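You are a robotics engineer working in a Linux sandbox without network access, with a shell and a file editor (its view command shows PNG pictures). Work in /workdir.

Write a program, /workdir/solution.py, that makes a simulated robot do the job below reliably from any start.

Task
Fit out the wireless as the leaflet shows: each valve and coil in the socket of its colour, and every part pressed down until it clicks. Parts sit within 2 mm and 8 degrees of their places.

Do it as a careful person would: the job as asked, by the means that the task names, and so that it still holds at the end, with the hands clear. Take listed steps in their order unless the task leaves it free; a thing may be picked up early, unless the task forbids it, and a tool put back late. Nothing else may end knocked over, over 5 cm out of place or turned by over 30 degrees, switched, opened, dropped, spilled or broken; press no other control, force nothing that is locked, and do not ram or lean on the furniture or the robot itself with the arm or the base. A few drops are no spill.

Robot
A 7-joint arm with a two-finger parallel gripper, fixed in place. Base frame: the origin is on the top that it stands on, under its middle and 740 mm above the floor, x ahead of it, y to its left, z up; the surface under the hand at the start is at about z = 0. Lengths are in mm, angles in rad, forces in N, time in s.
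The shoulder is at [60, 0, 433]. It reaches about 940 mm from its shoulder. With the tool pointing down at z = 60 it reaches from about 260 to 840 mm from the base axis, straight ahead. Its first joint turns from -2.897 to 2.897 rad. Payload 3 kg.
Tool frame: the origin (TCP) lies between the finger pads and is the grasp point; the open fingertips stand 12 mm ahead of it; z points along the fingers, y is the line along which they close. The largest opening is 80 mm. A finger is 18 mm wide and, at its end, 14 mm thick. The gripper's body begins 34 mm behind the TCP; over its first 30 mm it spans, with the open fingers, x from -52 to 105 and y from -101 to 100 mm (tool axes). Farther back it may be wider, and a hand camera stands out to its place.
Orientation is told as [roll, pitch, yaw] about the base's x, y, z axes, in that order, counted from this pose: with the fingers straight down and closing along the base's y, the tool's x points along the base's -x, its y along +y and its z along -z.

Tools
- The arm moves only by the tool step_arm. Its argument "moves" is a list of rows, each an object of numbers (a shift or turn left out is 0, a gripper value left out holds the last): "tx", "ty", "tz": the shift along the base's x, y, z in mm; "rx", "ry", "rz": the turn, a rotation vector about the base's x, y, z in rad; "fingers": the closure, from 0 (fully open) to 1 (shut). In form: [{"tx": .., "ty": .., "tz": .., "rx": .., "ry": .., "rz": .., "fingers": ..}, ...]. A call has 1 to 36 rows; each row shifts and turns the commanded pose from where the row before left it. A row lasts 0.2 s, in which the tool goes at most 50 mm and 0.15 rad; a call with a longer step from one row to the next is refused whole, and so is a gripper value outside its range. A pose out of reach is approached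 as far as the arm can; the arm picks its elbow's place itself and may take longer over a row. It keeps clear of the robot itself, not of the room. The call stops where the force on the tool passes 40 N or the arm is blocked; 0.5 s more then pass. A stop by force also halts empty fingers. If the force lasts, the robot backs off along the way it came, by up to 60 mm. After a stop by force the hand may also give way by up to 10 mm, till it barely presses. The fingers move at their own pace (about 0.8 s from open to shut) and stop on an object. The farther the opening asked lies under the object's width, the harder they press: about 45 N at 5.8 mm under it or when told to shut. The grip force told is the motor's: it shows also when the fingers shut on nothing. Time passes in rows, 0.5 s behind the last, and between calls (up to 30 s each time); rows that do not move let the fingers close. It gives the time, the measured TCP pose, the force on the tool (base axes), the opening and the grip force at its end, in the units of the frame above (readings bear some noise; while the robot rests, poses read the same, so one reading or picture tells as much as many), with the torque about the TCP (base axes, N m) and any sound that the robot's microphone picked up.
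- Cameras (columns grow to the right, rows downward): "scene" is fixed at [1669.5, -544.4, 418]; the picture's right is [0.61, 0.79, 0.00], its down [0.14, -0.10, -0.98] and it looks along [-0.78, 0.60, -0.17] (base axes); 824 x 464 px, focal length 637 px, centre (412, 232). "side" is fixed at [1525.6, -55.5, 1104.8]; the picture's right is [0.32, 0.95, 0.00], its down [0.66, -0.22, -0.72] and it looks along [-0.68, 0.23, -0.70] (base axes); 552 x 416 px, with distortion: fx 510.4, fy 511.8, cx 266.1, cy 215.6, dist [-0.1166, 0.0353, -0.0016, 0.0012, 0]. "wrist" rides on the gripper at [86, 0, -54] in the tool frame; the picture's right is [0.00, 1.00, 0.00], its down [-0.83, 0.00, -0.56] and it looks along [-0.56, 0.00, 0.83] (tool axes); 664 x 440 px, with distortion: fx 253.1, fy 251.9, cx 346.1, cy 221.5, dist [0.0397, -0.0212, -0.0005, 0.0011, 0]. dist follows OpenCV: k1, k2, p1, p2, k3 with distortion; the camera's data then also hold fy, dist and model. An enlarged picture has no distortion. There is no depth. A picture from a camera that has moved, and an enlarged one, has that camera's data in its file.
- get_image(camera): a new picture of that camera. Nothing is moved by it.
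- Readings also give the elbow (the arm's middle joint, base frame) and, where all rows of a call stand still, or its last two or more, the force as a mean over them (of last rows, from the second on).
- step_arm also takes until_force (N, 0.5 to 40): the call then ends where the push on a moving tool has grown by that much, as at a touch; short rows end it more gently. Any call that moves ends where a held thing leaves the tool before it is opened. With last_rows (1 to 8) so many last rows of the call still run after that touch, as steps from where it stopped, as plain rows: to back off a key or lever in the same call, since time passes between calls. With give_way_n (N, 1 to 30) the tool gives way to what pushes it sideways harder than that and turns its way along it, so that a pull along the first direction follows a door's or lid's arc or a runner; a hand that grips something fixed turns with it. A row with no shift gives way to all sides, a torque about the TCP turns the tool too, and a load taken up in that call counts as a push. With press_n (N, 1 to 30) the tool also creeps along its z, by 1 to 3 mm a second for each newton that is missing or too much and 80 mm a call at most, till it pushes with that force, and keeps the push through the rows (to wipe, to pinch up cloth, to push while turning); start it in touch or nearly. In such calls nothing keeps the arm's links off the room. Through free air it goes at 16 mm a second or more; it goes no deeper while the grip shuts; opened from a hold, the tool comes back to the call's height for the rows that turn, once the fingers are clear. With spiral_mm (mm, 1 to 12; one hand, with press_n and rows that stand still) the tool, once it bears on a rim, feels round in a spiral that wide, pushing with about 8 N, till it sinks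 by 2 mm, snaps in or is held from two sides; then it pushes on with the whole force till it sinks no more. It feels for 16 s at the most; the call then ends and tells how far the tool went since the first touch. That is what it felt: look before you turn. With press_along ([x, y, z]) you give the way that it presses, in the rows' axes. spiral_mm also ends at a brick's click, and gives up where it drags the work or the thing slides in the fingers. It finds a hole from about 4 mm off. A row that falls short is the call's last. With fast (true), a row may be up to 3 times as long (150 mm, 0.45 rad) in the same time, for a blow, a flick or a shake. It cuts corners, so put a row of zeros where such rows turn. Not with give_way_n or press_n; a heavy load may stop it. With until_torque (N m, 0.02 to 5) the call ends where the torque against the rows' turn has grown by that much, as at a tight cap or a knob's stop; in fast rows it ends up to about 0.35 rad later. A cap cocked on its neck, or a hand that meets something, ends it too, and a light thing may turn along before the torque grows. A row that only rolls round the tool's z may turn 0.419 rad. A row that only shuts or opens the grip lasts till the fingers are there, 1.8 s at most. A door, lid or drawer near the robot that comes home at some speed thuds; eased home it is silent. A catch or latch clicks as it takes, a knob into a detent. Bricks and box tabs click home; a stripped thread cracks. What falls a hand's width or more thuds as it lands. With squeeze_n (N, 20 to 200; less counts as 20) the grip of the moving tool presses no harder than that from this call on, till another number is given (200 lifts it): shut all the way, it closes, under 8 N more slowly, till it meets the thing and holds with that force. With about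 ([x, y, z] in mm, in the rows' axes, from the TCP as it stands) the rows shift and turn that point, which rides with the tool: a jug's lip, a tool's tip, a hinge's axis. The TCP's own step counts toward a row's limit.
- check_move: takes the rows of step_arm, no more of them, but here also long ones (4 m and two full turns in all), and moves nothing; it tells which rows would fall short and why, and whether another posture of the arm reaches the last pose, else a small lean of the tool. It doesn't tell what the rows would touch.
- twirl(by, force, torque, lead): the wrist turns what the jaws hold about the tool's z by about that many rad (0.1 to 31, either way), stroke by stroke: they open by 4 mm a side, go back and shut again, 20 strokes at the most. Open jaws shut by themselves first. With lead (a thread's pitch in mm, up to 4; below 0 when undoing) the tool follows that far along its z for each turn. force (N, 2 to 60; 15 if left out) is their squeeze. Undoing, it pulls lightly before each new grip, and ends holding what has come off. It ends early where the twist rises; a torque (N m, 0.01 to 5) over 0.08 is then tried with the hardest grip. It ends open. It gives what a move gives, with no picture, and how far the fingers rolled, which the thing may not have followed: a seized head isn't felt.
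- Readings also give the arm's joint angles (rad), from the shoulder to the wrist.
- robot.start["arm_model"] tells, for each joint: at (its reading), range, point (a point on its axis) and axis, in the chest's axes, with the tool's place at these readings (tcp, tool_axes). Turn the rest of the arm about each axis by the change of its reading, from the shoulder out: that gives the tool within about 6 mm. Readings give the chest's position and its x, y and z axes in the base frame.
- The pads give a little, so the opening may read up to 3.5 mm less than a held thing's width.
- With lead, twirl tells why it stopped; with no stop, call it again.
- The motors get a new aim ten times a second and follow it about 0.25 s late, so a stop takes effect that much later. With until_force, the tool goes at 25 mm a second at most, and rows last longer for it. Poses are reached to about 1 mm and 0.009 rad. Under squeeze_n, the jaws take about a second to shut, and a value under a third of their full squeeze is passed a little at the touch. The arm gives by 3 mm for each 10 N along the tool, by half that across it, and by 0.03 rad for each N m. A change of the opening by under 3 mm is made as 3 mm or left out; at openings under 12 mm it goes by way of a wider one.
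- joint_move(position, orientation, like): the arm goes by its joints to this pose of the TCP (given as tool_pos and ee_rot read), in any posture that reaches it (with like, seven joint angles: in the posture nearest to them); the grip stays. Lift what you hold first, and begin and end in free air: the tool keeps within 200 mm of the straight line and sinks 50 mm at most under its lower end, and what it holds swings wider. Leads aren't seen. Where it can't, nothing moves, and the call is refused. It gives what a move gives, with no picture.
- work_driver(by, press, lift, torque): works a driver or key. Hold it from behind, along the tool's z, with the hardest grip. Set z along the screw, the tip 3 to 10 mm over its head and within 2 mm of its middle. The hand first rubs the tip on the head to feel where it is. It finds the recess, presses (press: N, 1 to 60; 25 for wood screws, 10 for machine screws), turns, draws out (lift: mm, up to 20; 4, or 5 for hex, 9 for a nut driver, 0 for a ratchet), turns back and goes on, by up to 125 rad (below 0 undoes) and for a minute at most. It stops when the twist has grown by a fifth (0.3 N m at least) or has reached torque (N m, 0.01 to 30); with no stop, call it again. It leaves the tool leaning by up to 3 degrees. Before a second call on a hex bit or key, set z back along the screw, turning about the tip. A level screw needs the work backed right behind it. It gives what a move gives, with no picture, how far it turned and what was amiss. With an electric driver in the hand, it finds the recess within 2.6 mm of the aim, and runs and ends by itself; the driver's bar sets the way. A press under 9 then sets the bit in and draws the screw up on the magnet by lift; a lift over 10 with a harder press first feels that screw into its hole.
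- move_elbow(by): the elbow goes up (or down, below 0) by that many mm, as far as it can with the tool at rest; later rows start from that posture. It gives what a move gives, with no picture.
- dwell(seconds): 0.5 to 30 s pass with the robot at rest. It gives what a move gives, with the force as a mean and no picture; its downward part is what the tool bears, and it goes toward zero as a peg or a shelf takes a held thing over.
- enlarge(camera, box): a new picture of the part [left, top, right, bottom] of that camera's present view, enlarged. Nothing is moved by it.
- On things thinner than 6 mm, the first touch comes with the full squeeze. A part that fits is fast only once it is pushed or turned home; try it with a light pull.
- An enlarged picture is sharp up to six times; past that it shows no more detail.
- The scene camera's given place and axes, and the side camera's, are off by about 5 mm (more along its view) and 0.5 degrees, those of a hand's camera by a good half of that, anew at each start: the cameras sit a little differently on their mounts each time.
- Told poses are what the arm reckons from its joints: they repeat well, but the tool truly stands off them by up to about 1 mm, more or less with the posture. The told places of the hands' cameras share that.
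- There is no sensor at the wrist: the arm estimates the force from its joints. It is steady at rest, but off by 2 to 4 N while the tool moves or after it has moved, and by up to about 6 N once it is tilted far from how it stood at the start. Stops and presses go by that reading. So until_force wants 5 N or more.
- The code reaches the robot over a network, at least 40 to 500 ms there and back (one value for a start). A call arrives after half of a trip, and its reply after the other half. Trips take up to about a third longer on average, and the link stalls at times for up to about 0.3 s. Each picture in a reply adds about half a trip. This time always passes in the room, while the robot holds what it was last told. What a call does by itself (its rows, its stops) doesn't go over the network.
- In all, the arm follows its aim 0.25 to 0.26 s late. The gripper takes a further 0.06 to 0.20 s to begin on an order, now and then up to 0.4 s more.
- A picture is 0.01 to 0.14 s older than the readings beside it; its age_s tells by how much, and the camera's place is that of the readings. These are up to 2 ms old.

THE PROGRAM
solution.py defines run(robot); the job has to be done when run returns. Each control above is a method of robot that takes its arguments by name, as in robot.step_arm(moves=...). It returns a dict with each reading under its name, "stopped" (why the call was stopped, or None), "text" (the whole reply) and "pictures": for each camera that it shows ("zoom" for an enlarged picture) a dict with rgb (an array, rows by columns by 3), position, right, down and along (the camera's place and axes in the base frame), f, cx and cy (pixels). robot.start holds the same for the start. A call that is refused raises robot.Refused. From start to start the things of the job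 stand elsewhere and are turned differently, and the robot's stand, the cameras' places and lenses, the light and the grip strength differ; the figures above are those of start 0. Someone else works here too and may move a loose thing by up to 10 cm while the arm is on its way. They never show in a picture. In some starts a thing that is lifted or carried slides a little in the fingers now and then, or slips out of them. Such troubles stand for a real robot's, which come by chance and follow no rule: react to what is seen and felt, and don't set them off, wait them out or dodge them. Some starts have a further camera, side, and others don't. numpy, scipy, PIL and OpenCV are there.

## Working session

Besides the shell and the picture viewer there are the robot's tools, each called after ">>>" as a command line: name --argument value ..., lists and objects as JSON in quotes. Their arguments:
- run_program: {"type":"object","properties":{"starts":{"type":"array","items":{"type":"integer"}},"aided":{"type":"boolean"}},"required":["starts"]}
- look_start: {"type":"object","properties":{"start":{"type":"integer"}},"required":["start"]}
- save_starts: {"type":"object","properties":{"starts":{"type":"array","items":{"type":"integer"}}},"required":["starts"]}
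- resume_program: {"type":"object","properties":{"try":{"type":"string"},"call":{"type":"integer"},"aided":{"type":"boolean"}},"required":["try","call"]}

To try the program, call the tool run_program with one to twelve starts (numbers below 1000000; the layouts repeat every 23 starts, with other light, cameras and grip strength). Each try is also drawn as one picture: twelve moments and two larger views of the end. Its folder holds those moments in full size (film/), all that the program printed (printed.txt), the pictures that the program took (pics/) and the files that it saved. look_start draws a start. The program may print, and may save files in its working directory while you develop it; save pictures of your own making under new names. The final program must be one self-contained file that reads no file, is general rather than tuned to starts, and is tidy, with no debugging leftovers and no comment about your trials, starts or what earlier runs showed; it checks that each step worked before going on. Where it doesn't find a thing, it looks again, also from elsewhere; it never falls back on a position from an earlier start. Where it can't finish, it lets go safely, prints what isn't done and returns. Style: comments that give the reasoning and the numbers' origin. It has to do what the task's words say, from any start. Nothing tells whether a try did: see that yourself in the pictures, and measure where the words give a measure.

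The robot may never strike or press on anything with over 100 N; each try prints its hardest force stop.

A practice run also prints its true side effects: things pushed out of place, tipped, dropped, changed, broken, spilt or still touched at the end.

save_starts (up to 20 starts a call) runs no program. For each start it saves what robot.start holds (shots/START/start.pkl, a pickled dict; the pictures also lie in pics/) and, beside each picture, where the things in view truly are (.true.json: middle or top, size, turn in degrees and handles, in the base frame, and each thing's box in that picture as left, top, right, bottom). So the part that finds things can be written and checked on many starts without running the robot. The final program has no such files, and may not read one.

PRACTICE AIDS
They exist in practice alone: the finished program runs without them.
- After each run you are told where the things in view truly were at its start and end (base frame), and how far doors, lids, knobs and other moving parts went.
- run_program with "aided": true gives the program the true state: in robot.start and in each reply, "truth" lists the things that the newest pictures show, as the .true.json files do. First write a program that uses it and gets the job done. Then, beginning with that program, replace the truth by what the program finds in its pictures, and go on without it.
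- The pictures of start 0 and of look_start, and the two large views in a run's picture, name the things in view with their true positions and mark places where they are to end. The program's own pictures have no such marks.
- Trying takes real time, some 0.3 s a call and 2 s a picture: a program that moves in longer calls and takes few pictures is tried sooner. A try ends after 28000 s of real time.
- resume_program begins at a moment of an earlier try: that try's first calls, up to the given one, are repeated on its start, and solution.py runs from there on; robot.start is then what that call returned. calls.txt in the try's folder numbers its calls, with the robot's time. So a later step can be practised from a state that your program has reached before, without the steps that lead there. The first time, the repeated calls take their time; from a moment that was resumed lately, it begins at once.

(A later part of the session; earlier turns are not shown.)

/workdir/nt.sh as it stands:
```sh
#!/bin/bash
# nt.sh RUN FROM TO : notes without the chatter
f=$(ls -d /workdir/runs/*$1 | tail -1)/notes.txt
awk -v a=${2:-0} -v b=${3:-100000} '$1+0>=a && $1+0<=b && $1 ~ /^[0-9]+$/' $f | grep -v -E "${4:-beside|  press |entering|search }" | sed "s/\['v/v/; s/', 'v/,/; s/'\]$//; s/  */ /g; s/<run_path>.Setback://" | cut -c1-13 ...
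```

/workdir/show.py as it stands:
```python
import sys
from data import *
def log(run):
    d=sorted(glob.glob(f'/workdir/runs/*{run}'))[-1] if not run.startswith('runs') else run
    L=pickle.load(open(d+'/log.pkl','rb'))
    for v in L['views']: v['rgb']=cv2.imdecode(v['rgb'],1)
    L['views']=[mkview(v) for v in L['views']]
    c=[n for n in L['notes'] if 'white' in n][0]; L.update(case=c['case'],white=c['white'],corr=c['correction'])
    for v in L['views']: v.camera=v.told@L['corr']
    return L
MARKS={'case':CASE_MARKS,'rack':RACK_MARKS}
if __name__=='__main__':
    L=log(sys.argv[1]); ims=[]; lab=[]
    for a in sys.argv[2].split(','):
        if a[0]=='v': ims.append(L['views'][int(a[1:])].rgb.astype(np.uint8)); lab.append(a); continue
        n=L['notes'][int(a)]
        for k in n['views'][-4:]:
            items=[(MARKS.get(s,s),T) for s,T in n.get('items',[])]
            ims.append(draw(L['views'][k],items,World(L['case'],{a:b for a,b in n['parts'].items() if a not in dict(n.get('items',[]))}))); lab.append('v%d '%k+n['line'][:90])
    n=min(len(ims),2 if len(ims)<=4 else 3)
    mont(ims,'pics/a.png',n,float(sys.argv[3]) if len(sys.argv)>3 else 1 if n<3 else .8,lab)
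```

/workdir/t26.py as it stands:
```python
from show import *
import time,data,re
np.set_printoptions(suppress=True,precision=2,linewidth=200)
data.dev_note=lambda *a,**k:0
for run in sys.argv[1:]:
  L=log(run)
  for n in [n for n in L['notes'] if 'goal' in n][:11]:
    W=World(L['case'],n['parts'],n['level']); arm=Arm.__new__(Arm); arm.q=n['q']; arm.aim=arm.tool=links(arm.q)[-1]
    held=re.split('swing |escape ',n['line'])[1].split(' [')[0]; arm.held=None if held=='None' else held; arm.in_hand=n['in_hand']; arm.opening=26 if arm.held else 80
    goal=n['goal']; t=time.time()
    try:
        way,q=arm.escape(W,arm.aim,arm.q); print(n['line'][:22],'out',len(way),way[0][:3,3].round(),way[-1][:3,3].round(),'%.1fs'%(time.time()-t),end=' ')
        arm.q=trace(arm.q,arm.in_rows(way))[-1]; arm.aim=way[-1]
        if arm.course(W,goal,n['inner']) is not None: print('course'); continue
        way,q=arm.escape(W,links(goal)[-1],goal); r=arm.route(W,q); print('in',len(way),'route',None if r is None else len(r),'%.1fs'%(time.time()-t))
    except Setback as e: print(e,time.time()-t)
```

>>> run_program --starts '[12,13,14]' --aided true

```text
start 12: the program ran to its end; ended at 1224 s after 506 calls; force stops 0; side effects: none; picture: runs/018_start12/film.png
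truly, at the start (base frame, mm): grey radio valve middle [538.0, 77.0, 19.0], turned -87.0 degrees; gold radio valve middle [525.0, 14.0, 19.0], turned -2.0 degrees; red radio valve middle [626.0, 279.0, 60.0], turned 45.0 degrees; green tuning coil middle [618.0, 160.0, 23.0], turned -91.0 degrees; blue tuning coil middle [685.0, 301.0, 29.0], turned -158.0 degrees; frame aerial middle [653.0, 442.0, 22.0], turned -129.0 degrees; screening can middle [293.0, 28.0, 36.0], turned 123.0 degrees; tuning knob middle [247.0, 136.0, 24.0], turned -41.0 degrees; beige work board middle [438.0, 240.0, 12.0], turned 45.0 degrees
truly, at the end (base frame, mm): grey radio valve middle [296.0, 244.0, 109.0], turned 45.0 degrees; gold radio valve middle [346.0, 293.0, 116.0], turned 135.0 degrees; red radio valve middle [393.0, 340.0, 116.0], turned 135.0 degrees; green tuning coil middle [456.0, 108.0, 48.0], turned -60.0 degrees; blue tuning coil middle [348.0, 93.0, 29.0], turned -48.0 degrees; frame aerial middle [568.0, 323.0, 22.0], turned 170.0 degrees; screening can middle [296.0, 244.0, 115.0], turned 31.0 degrees; tuning knob middle [246.0, 137.0, 24.0], turned -40.0 degrees; beige work board middle [438.0, 240.0, 12.0], turned 45.0 degrees; wireless case middle [393.0, 286.0, 46.0], turned 45.0 degrees; wireless leaflet middle [513.0, 689.0, 133.0], turned 45.0 degrees
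Setback: the can left the fingers
Setback: the can left the fingers
Setback: the gold valve left the fingers
Setback: the aerial left the fingers
Setback: the blue coil is not where it was
Setback: the blue coil is not where it was
Setback: no way to take the aerial
Setback: no way to take the aerial
Setback: no way to take the aerial
Setback: no way to take the aerial
Setback: no way to take the aerial
Setback: no way to take the aerial
Setback: no way to take the aerial
Setback: no way to take the aerial
Setback: no way to take the aerial
Setback: no way to take the aerial
Setback: no way to take the aerial
Setback: no way to take the aerial
Too many setbacks with one part.
Not fitted: aerial, green coil, blue coil, knob
seated 4 setbacks 18 sim 1224 real 1444 cpu 245 views 143

start 13: the program ran to its end; ended at 915 s after 358 calls; force stops 0; side effects: none; picture: runs/018_start13/film.png
truly, at the start (base frame, mm): grey radio valve middle [465.0, -30.0, 26.0], turned 154.0 degrees; gold radio valve middle [731.0, 23.0, 19.0], turned -65.0 degrees; red radio valve middle [654.0, 249.0, 29.0], turned -141.0 degrees; green tuning coil middle [573.0, 228.0, 37.0], turned -135.0 degrees; blue tuning coil middle [558.0, 25.0, 19.0], turned -22.0 degrees; frame aerial middle [671.0, 388.0, 16.0], turned 35.0 degrees; screening can middle [285.0, -44.0, 36.0], turned 88.0 degrees; tuning knob middle [246.0, 82.0, 24.0], turned 47.0 degrees; wireless case middle [392.0, 216.0, 46.0], turned 45.0 degrees; beige work board middle [438.0, 170.0, 12.0], turned 45.0 degrees
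truly, at the end (base frame, mm): grey radio valve middle [297.0, 173.0, 110.0], turned -45.0 degrees; gold radio valve middle [364.0, -193.0, 19.0], turned 31.0 degrees; red radio valve middle [655.0, 251.0, 29.0], turned -139.0 degrees; green tuning coil middle [573.0, 228.0, 37.0], turned -135.0 degrees; blue tuning coil middle [558.0, 25.0, 19.0], turned -22.0 degrees; frame aerial middle [671.0, 388.0, 16.0], turned 35.0 degrees; screening can middle [296.0, 173.0, 115.0], turned 62.0 degrees; tuning knob middle [246.0, 82.0, 24.0], turned 48.0 degrees; beige work board middle [439.0, 170.0, 12.0], turned 45.0 degrees; wireless case middle [393.0, 216.0, 46.0], turned 45.0 degrees
Setback: the grey valve left the fingers
Setback: the arm came to an unfit posture
Setback: the grey valve left the fingers
Setback: the grey valve left the fingers
Setback: the grey valve left the fingers
Setback: the can left the fingers
Setback: the gold valve left the fingers
Setback: the gold valve left the fingers
Not fitted: gold valve, red valve, aerial, green coil, blue coil, knob
   ~~~~~~~~~~~~^^^^^^^^^^^^^^^^^^^^^^^^^^^^^^
  File "solution.py", line 1445, in judge
    return total[0] / max(area[0], 1), area[0]
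           ~~~~~^^^
TypeError: 'int' object is not subscriptable

seated 2 setbacks 8 sim 914 real 1028 cpu 174 views 100

start 14: the program ran to its end; ended at 863 s after 382 calls; force stops 0; side effects: none; picture: runs/018_start14/film.png
truly, at the start (base frame, mm): grey radio valve middle [432.0, -108.0, 26.0], turned -22.0 degrees; gold radio valve middle [762.0, 301.0, 29.0], turned 177.0 degrees; red radio valve middle [729.0, 255.0, 29.0], turned -146.0 degrees; green tuning coil middle [688.0, -95.0, 19.0], turned -50.0 degrees; blue tuning coil middle [698.0, 84.0, 23.0], turned 10.0 degrees; frame aerial middle [724.0, 359.0, 25.0], turned -78.0 degrees; screening can middle [368.0, 32.0, 36.0], turned 127.0 degrees; tuning knob middle [297.0, -38.0, 24.0], turned -161.0 degrees
truly, at the end (base frame, mm): grey radio valve middle [367.0, 173.0, 109.0], turned 45.0 degrees; gold radio valve middle [364.0, 30.0, 29.0], turned 156.0 degrees; red radio valve middle [726.0, 253.0, 29.0], turned -146.0 degrees; green tuning coil middle [688.0, -95.0, 19.0], turned -50.0 degrees; blue tuning coil middle [698.0, 84.0, 23.0], turned 10.0 degrees; frame aerial middle [724.0, 359.0, 25.0], turned -78.0 degrees; screening can middle [367.0, 173.0, 115.0], turned 131.0 degrees; tuning knob middle [297.0, -38.0, 24.0], turned -161.0 degrees; beige work board middle [509.0, 170.0, 12.0], turned 45.0 degrees; wireless case middle [463.0, 216.0, 46.0], turned 45.0 degrees
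Setback: the grey valve left the fingers
Setback: the grey valve left the fingers
Setback: the grey valve left the fingers
Setback: the grey valve left the fingers
Setback: the gold valve left the fingers
Setback: the gold valve left the fingers
Setback: the hand met something on its way in
Setback: the gold valve left the fingers
Setback: the gold valve left the fingers
Not fitted: gold valve, red valve, aerial, green coil, blue coil, knob
   ~~~~~~~~~~~~^^^^^^^^^^^^^^^^^^^^^^^^^^^^^^
  File "solution.py", line 1445, in judge
    return total[0] / max(area[0], 1), area[0]
           ~~~~~^^^
TypeError: 'int' object is not subscriptable

seated 2 setbacks 9 sim 863 real 1026 cpu 211 views 108
```

```bash
cd /workdir; grep -h "## " runs/018_*/notes.txt | sed 's/  */ /g; s/\. / /g' | cut -c1-150; for r in 018_start13 018_start14; do ./nt.sh $r 0 1000 "beside|  spin|  press|entering" | tail -14; done; grep -h "  stopped" runs/018*/notes.txt | cut -c1-200 | head
```

```text
48 t196 ## DROP can at [-107 -5 151.] axis [0.8 0.5 0.5] v [39 40 35.] -> [-189 14 36.] 90 
61 t279 ## DROP can at [-90 77 214.] axis [-0.9 -0.1 0.5] v [-1 15 9.] -> [-226 -7 36.] 90 
96 t436 ## DROP gold valve at [ -84 -161 69.] axis [-0 -1 0.1] v [ 8 37 16.] -> [ -59 -182 23.] 101 
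160 t648 ## DROP aerial at [ 92 -100 126.] axis [0 0.1 1 ] v [-58 -25 6.] -> [151 -33 22.] 96 
22 t130 ## DROP grey valve at [-72 -68 113.] axis [ 1 -0.2 0.2] v [13 21 12.] -> [-39 -51 26.] 90 
55 t270 ## DROP grey valve at [-151 -65 117.] axis [ 1 -0.1 0 ] v [ 32 -31 44.] -> [-159 -58 26.] 90 
70 t351 ## DROP grey valve at [-270 -300 43.] axis [-0.9 -0.4 0 ] v [-24 -52 -12.] -> [-260 -295 16.] 90 
86 t419 ## DROP grey valve at [-260 -294 75.] axis [-0.9 -0.4 -0 ] v [ 0 0 55.] -> [-246 -292 16.] 90 
136 t619 ## DROP can at [-237 -226 86.] axis [ 0.8 -0.5 -0.2] v [-17 -39 -16.] -> [-305 -206 26.] 90 
175 t769 ## DROP gold valve at [ 123 -221 237.] axis [0.7 0.7 0.1] v [-0 51 42.] -> [ 251 -182 23.] 101 
206 t899 ## DROP gold valve at [-35 8 155.] axis [0 0 1.] v [16 41 1.] -> [-308 -204 19.] 91 
21 t99 ## DROP grey valve at [-207 -106 86.] axis [-0.1 -1 -0.2] v [26 19 19.] -> [-267 -107 26.] 90 
36 t165 ## DROP grey valve at [-165 -70 127.] axis [ 1 -0.1 0 ] v [25 27 23.] -> [-171 -31 26.] 90 
71 t299 ## DROP grey valve at [-226 -172 59.] axis [ 1 -0.2 -0 ] v [-24 -63 -18.] -> [-220 -159 26.] 90 
146 t543 ## DROP gold valve at [ -53 -103 102.] axis [-0.1 0.1 1 ] v [-67 -4 -4.] -> [-57 -58 33.] 103 
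164 t610 ## DROP gold valve at [-78 -75 107.] axis [-0.6 0.8 -0.2] v [-58 -37 -11.] -> [-42 -61 29.] 90 
193 t749 ## DROP gold valve at [-171 -78 97.] axis [ 0.3 -0.8 0.5] v [ 3 -6 1.] -> [-105 -52 29.] 90 
217 t850 ## DROP gold valve at [-162 -100 97.] axis [-0.1 0.2 1 ] v [ 5 -12 9.] -> [-202 4 29.] 90 
211 t910 escape None [-0.26 0.46 0.2 2.43 0.82 0.87 -2.78] [-0.04 0.22 -0.5 2.17 0.34 1.74 0.05] 
212 t910 escape None [-0.26 0.46 0.2 2.43 0.82 0.87 -2.78] [-0.59 -0.12 0.16 2.62 0.08 0.39 -2.83] 
213 t910 escape None [-0.26 0.46 0.2 2.43 0.82 0.87 -2.78] [-0.51 -0.16 0.05 2.55 0.05 0.51 -2.83] 
214 t910 escape None [-0.26 0.46 0.2 2.43 0.82 0.87 -2.78] [-0.43 -0.06 0.13 2.4 -0.29 0.66 -2.47] 
215 t910 escape None [-0.26 0.46 0.2 2.43 0.82 0.87 -2.78] [-0.56 0.82 0.03 1.24 0.12 2.01 -0.07] 
216 t910 escape None [-0.26 0.46 0.2 2.43 0.82 0.87 -2.78] [ 0.19 0.53 -0.08 1.68 -0.13 0.72 -2.11] 
217 t910 escape None [-0.26 0.46 0.2 2.43 0.82 0.87 -2.78] [ 0.19 0.33 -0.1 2.09 -0.21 0.33 -1.99] 
218 t910 escape None [-0.26 0.46 0.2 2.43 0.82 0.87 -2.78] [ 0.32 0.39 -0.21 1.95 -0.19 0.55 -1.75] 
219 t910 escape None [-0.26 0.46 0.2 2.43 0.82 0.87 -2.78] [ 0.06 0.45 0.02 1.89 0.28 0.41 -2.95] 
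220 t910 escape None [-0.26 0.46 0.2 2.43 0.82 0.87 -2.78] [ 0.16 0.26 0.25 2.09 -0.39 0.66 -1.63] 
221 t910 escape None [-0.26 0.46 0.2 2.43 0.82 0.87 -2.78] [ 0.47 0.48 0. 1.7 -0.29 0.99 -1.75] 
222 t910 escape None [-0.26 0.46 0.2 2.43 0.82 0.87 -2.78] [ 0.43 0.31 -0. 2.12 -0.34 0.57 -1.63] 
223 t910 escape None [-0.26 0.46 0.2 2.43 0.82 0.87 -2.78] [-0.01 0.83 0.07 1.3 0.67 1.69 0.65] 
224 t914 !! CRASH Traceback (most recent call last):
222 t859 escape None [ 0.16 0.51 -0.35 2.52 1.58 0.88 -0.16] [ 0.02 0.5 -0.37 1.84 0.43 1.8 0.29] 
223 t859 escape None [ 0.16 0.51 -0.35 2.52 1.58 0.88 -0.16] [ 0.13 0.58 -0.32 1.56 0.18 1.65 0.65] 
224 t859 escape None [ 0.16 0.51 -0.35 2.52 1.58 0.88 -0.16] [ 0.68 0.18 -0.65 2.27 -0.75 0.76 -1.87] 
225 t859 escape None [ 0.16 0.51 -0.35 2.52 1.58 0.88 -0.16] [-0.14 0.18 0.03 2.19 -0.61 0.76 -2.11] 
226 t859 escape None [ 0.16 0.51 -0.35 2.52 1.58 0.88 -0.16] [ 0.18 0.09 -0.21 2.35 -0.8 0.63 -2.11] 
227 t859 escape None [ 0.16 0.51 -0.35 2.52 1.58 0.88 -0.16] [ 0.72 0.83 -0.27 1.33 -0.78 1. -1.75] 
228 t859 escape None [ 0.16 0.51 -0.35 2.52 1.58 0.88 -0.16] [ 0.48 0.99 0.18 1.03 -1.08 1.39 -1.51] 
229 t859 escape None [ 0.16 0.51 -0.35 2.52 1.58 0.88 -0.16] [ 0.41 0.81 -0.26 1.15 0.4 1.29 1.13] 
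230 t859 escape None [ 0.16 0.51 -0.35 2.52 1.58 0.88 -0.16] [ 0.51 0.85 -0. 1.35 -1.02 1.04 -1.63] 
231 t859 escape None [ 0.16 0.51 -0.35 2.52 1.58 0.88 -0.16] [ 0.5 0.68 -0.09 1.37 -0.21 1.11 -1.87] 
232 t859 escape None [ 0.16 0.51 -0.35 2.52 1.58 0.88 -0.16] [0.51 0.61 0.01 1.45 0.2 1.24 1.25] 
233 t859 escape None [ 0.16 0.51 -0.35 2.52 1.58 0.88 -0.16] [ 0.54 0.68 -0.1 1.4 -0.19 0.96 -2.35] 
234 t859 escape None [ 0.16 0.51 -0.35 2.52 1.58 0.88 -0.16] [ 0.66 0.49 -0.16 1.67 0.34 1.01 1.37] 
235 t863 !! CRASH Traceback (most recent call last):
28 t138   stopped stopped in row 1: the force on the tool changed by as much as was asked; the commanded pose now lies on the row's line, as far along as the tool got steer go 
76 t372   stopped stopped in row 1: the force on the tool changed by as much as was asked; the commanded pose now lies on the row's line, as far along as the tool got steer go 
21 t129   stopped stopped in row 22: the held thing left the tool; the commanded pose is now the measured one travel come 
112 t525   stopped stopped in row 1: the force on the tool changed by as much as was asked; the commanded pose now lies on the row's line, as far along as the tool got steer go 
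154 t715   stopped stopped in row 1: the force on the tool changed by as much as was asked; the commanded pose now lies on the row's line, as far along as the tool got steer go 
174 t767   stopped stopped in row 14: the held thing left the tool; the commanded pose is now the measured one travel come 
57 t258   stopped stopped in row 1: the force on the tool changed by as much as was asked; the commanded pose now lies on the row's line, as far along as the tool got set_down park 
83 t357   stopped stopped in row 1: the held thing left the tool; the commanded pose is now the measured one take move 
102 t420   stopped stopped in row 1: the force on the tool changed by as much as was asked; the commanded pose now lies on the row's line, as far along as the tool got steer go 
216 t849   stopped stopped in row 11: the held thing left the tool; the commanded pose is now the measured one travel come 
```

```bash
cd /workdir; sed -i "s/\[:11\]/[int(os.environ.get('A',0)):int(os.environ.get('B',11))]/; s/^import time,data,re/import time,data,re,os/" t26.py; A=-3 B=1000 python t26.py 018_start13 018_start14;  ./nt.sh 018_start12 160 230 "beside|  spin|  press|entering|stopped|seat costs|at grip" | head -50
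```

```text
221 t910   escape None out 7 [443.  69. 127.] [443.  69. 237.] 0.1s course
222 t910   escape None out 7 [443.  69. 127.] [443.  69. 237.] 0.1s course
223 t910   escape None out 7 [443.  69. 127.] [443.  69. 237.] 0.1s course
232 t859   escape None out 8 [446.  -9.  96.] [446.  -9. 228.] 0.1s course
233 t859   escape None out 8 [446.  -9.  96.] [446.  -9. 228.] 0.1s course
234 t859   escape None out 8 [446.  -9.  96.] [446.  -9. 228.] 0.1s course
160 t648 ## DROP aerial at [ 92. -100. 126.] axis [0. 0.1 1. ] v [-58. -25. 6.] -> [151. -33. 22.] 96 
161 t657 !! SETBACK <run_path>.Dropped: the aerial left the fingers 
162 t676 search aerial 2.01 103.78 0.48 v79,80
163 t676 == next aerial [] 
164 t694 inspect aerial 2.07 51.03 0.53 0.91 v81,82
167 t709 inspect blue coil 2.06 44.75 0.73 0.75 v83,84
171 t709 grip blue coil 3.49 h70 a50 t100 38.00 
172 t720 before blue coil 44.00 0.68 2.80 20.84 [-0.43 -0.45 -0.07] 0.73 v85
174 t727 gripped 36.40 38.00 [-2. 0.2 -0.6] 34.20 
176 t730 held blue coil 0.62 True 1.10 h69 a50 t100 v86,87
178 t730 park blue coil [ -80. -105. 24.] [0. 0. 1.] 
180 t742 held blue coil 0.64 True 1.08 h70 a50 t100 v88,89
181 t742 sight 0.26 [-0.54 -1.4 0.93] v90
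183 t750 touched [ 0.5 -0.81 9.25] [-0.4 2.5 0.3] 
185 t760 touched [-0.29 0.6 8.85] [0.4 3. 0.8] 
187 t765 touched [0.08 0.2 8.95] [-1.1 -0.3 0.7] 
189 t774 touched [-0.13 0.29 8.06] [-0.2 2.1 1.1] 
191 t780 touched [0.93 0.09 6.84] [-0.4 2.3 2.6] 
192 t780 in blue coil (0, -1.2, 0) [ 0.6 -1.92] True 
193 t785 == next aerial [] 
194 t804 inspect aerial 2.03 50.98 0.53 0.92 v91,92
196 t816 inspect green coil 1.82 41.11 0.73 0.84 v93,94
199 t816 !! SETBACK  the blue coil is not where it was 
200 t836 search blue coil 2.30 97.39 0.46 v97,98
201 t836 == next aerial ['blue coil'] 
202 t851 inspect blue coil 2.23 44.76 0.67 1.22 v99,100
205 t851 push blue coil [ 28.15 -50.72 32.48] [-106. -0. 0.] 
206 t877 pushed 105.09 [3.8 3.3 4. ] 
207 t880 == next aerial [] 
208 t892 inspect aerial 2.10 50.07 0.53 0.60 v101,102
210 t905 inspect green coil 1.74 41.08 0.74 0.87 v103,104
213 t905 !! SETBACK  the blue coil is not where it was 
214 t927 search blue coil 2.35 59.46 0.51 v107,108
215 t927 == next aerial [] 
216 t941 inspect aerial 1.97 50.10 0.54 0.27 v109,110
218 t955 inspect green coil 1.80 41.15 0.74 1.04 v111,112
222 t955 grip green coil 7.08 h39 a50 t80 36.00 
223 t966 before green coil 56.00 0.51 2.74 18.76 [0.25 0.5 0.45] 0.72 v113
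225 t972 gripped 35.20 36.00 [ 0.5 2. -0.9] 34.20 
227 t975 held green coil 0.59 True 0.56 h39 a50 t83 v114,115
229 t975 park green coil [ -80. -105. 24.] [0. 0. 1.] 
```

```bash
cd /workdir; ./nt.sh 018_start12 230 275 "beside|  spin|  press|entering|stopped|seat costs|at grip" | head -40; python show.py 018_start12 181,v79,v81,v109 0.8
```

```text
231 t985 held green coil 0.78 True 0.70 h39 a50 t78 v116,117
232 t985 sight 0.55 [ 0.65 0.71 -0.64] v118
234 t994 touched [0.41 0.05 0.37] [0.4 1.3 1.3] 
235 t994 in green coil (0, 0, 0) [-0.08 -0.4 ] True 
236 t1000 == next aerial [] 
237 t1017 inspect aerial 2.05 50.68 0.54 3.28 v119,120
238 t1017 !! SETBACK  no way to take the aerial 
239 t1020 == next aerial [] 
240 t1035 inspect aerial 2.03 50.75 0.56 0.33 v121,122
241 t1035 !! SETBACK  no way to take the aerial 
242 t1038 == next aerial [] 
243 t1053 inspect aerial 2.06 50.49 0.55 0.23 v123,124
244 t1053 !! SETBACK  no way to take the aerial 
245 t1057 == next aerial [] 
246 t1072 inspect aerial 2.10 50.56 0.54 0.22 v125,126
247 t1072 !! SETBACK  no way to take the aerial 
248 t1075 == next aerial [] 
249 t1090 inspect aerial 2.10 50.58 0.55 0.19 v127,128
250 t1090 !! SETBACK  no way to take the aerial 
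251 t1094 == next aerial [] 
252 t1108 inspect aerial 2.08 50.66 0.55 0.14 v129,130
253 t1108 !! SETBACK  no way to take the aerial 
254 t1112 == next aerial [] 
255 t1127 inspect aerial 2.08 50.72 0.55 0.21 v131,132
256 t1127 !! SETBACK  no way to take the aerial 
257 t1130 == next aerial [] 
258 t1146 inspect aerial 2.09 50.57 0.55 0.43 v133,134
259 t1146 !! SETBACK  no way to take the aerial 
260 t1149 == next aerial [] 
261 t1164 inspect aerial 2.06 50.74 0.55 0.29 v135,136
262 t1164 !! SETBACK  no way to take the aerial 
263 t1167 == next aerial [] 
264 t1182 inspect aerial 2.05 50.72 0.56 0.15 v137,138
265 t1182 !! SETBACK  no way to take the aerial 
266 t1186 == next aerial [] 
267 t1201 inspect aerial 2.03 50.59 0.55 0.20 v139,140
268 t1201 !! SETBACK  no way to take the aerial 
269 t1204 == next aerial [] 
270 t1219 inspect aerial 2.04 50.58 0.55 0.25 v141,142
271 t1219 !! SETBACK  no way to take the aerial 
```

View /workdir/pics/a.png

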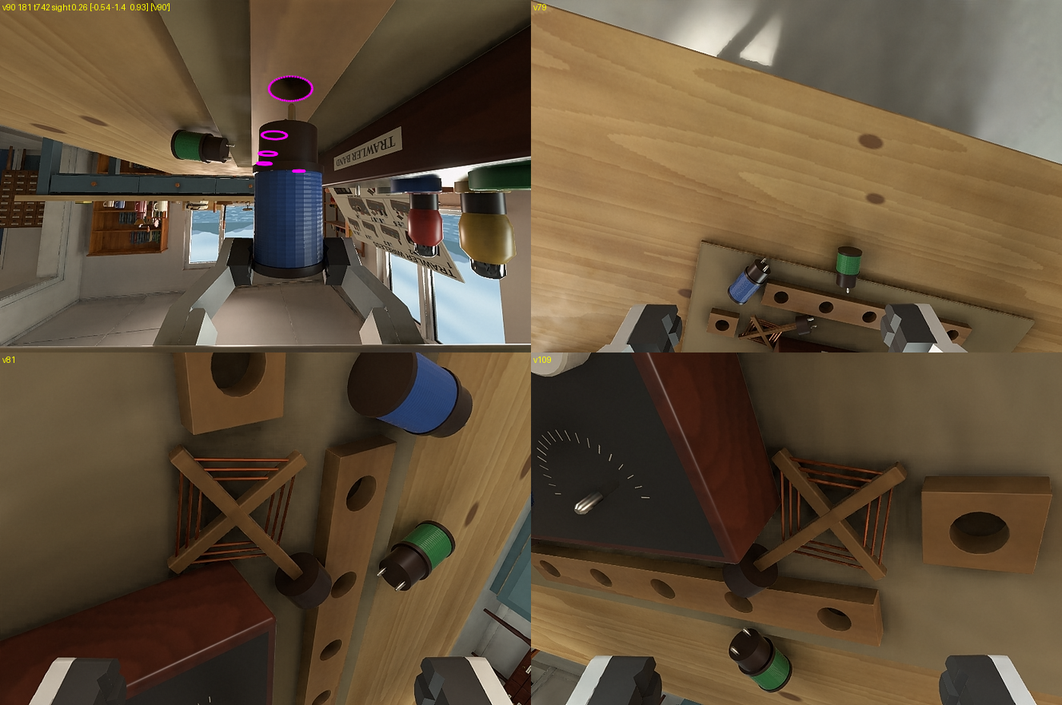

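```bash
cd /workdir; ls; wc -l src/*
```

```text
build.py
cal0.npy
collect.py
colours.pkl
data.py
dev.py
e1.py
e2.py
e3.py
ed.py
explib.py
gt.pkl
list.py
meas1.py
meas2.py
meas3.py
mont.py
nt.sh
pics
runs
shots
show.py
solution.py
src
src_015
start0
t1.py
t10.py
t11.py
t12.py
t13.py
t14.py
t15.py
t16.py
t17.py
t18.py
t19.py
t2.py
t20.py
t21.py
t22.py
t23.py
t24.py
t25.py
t26.py
t3.py
t4.py
t5.py
t6.py
t7.py
t8.py
t9.py
tune.py
v1.py
x1.py
xdrop.py
    90 src/a_head.py
   108 src/b_arm.py
   314 src/c_shapes.py
   354 src/d_motion.py
   205 src/e_camera.py
   154 src/f_fit.py
   220 src/g_find.py
   311 src/h_plan.py
   288 src/i_look.py
   396 src/j_job.py
  2440 total
```

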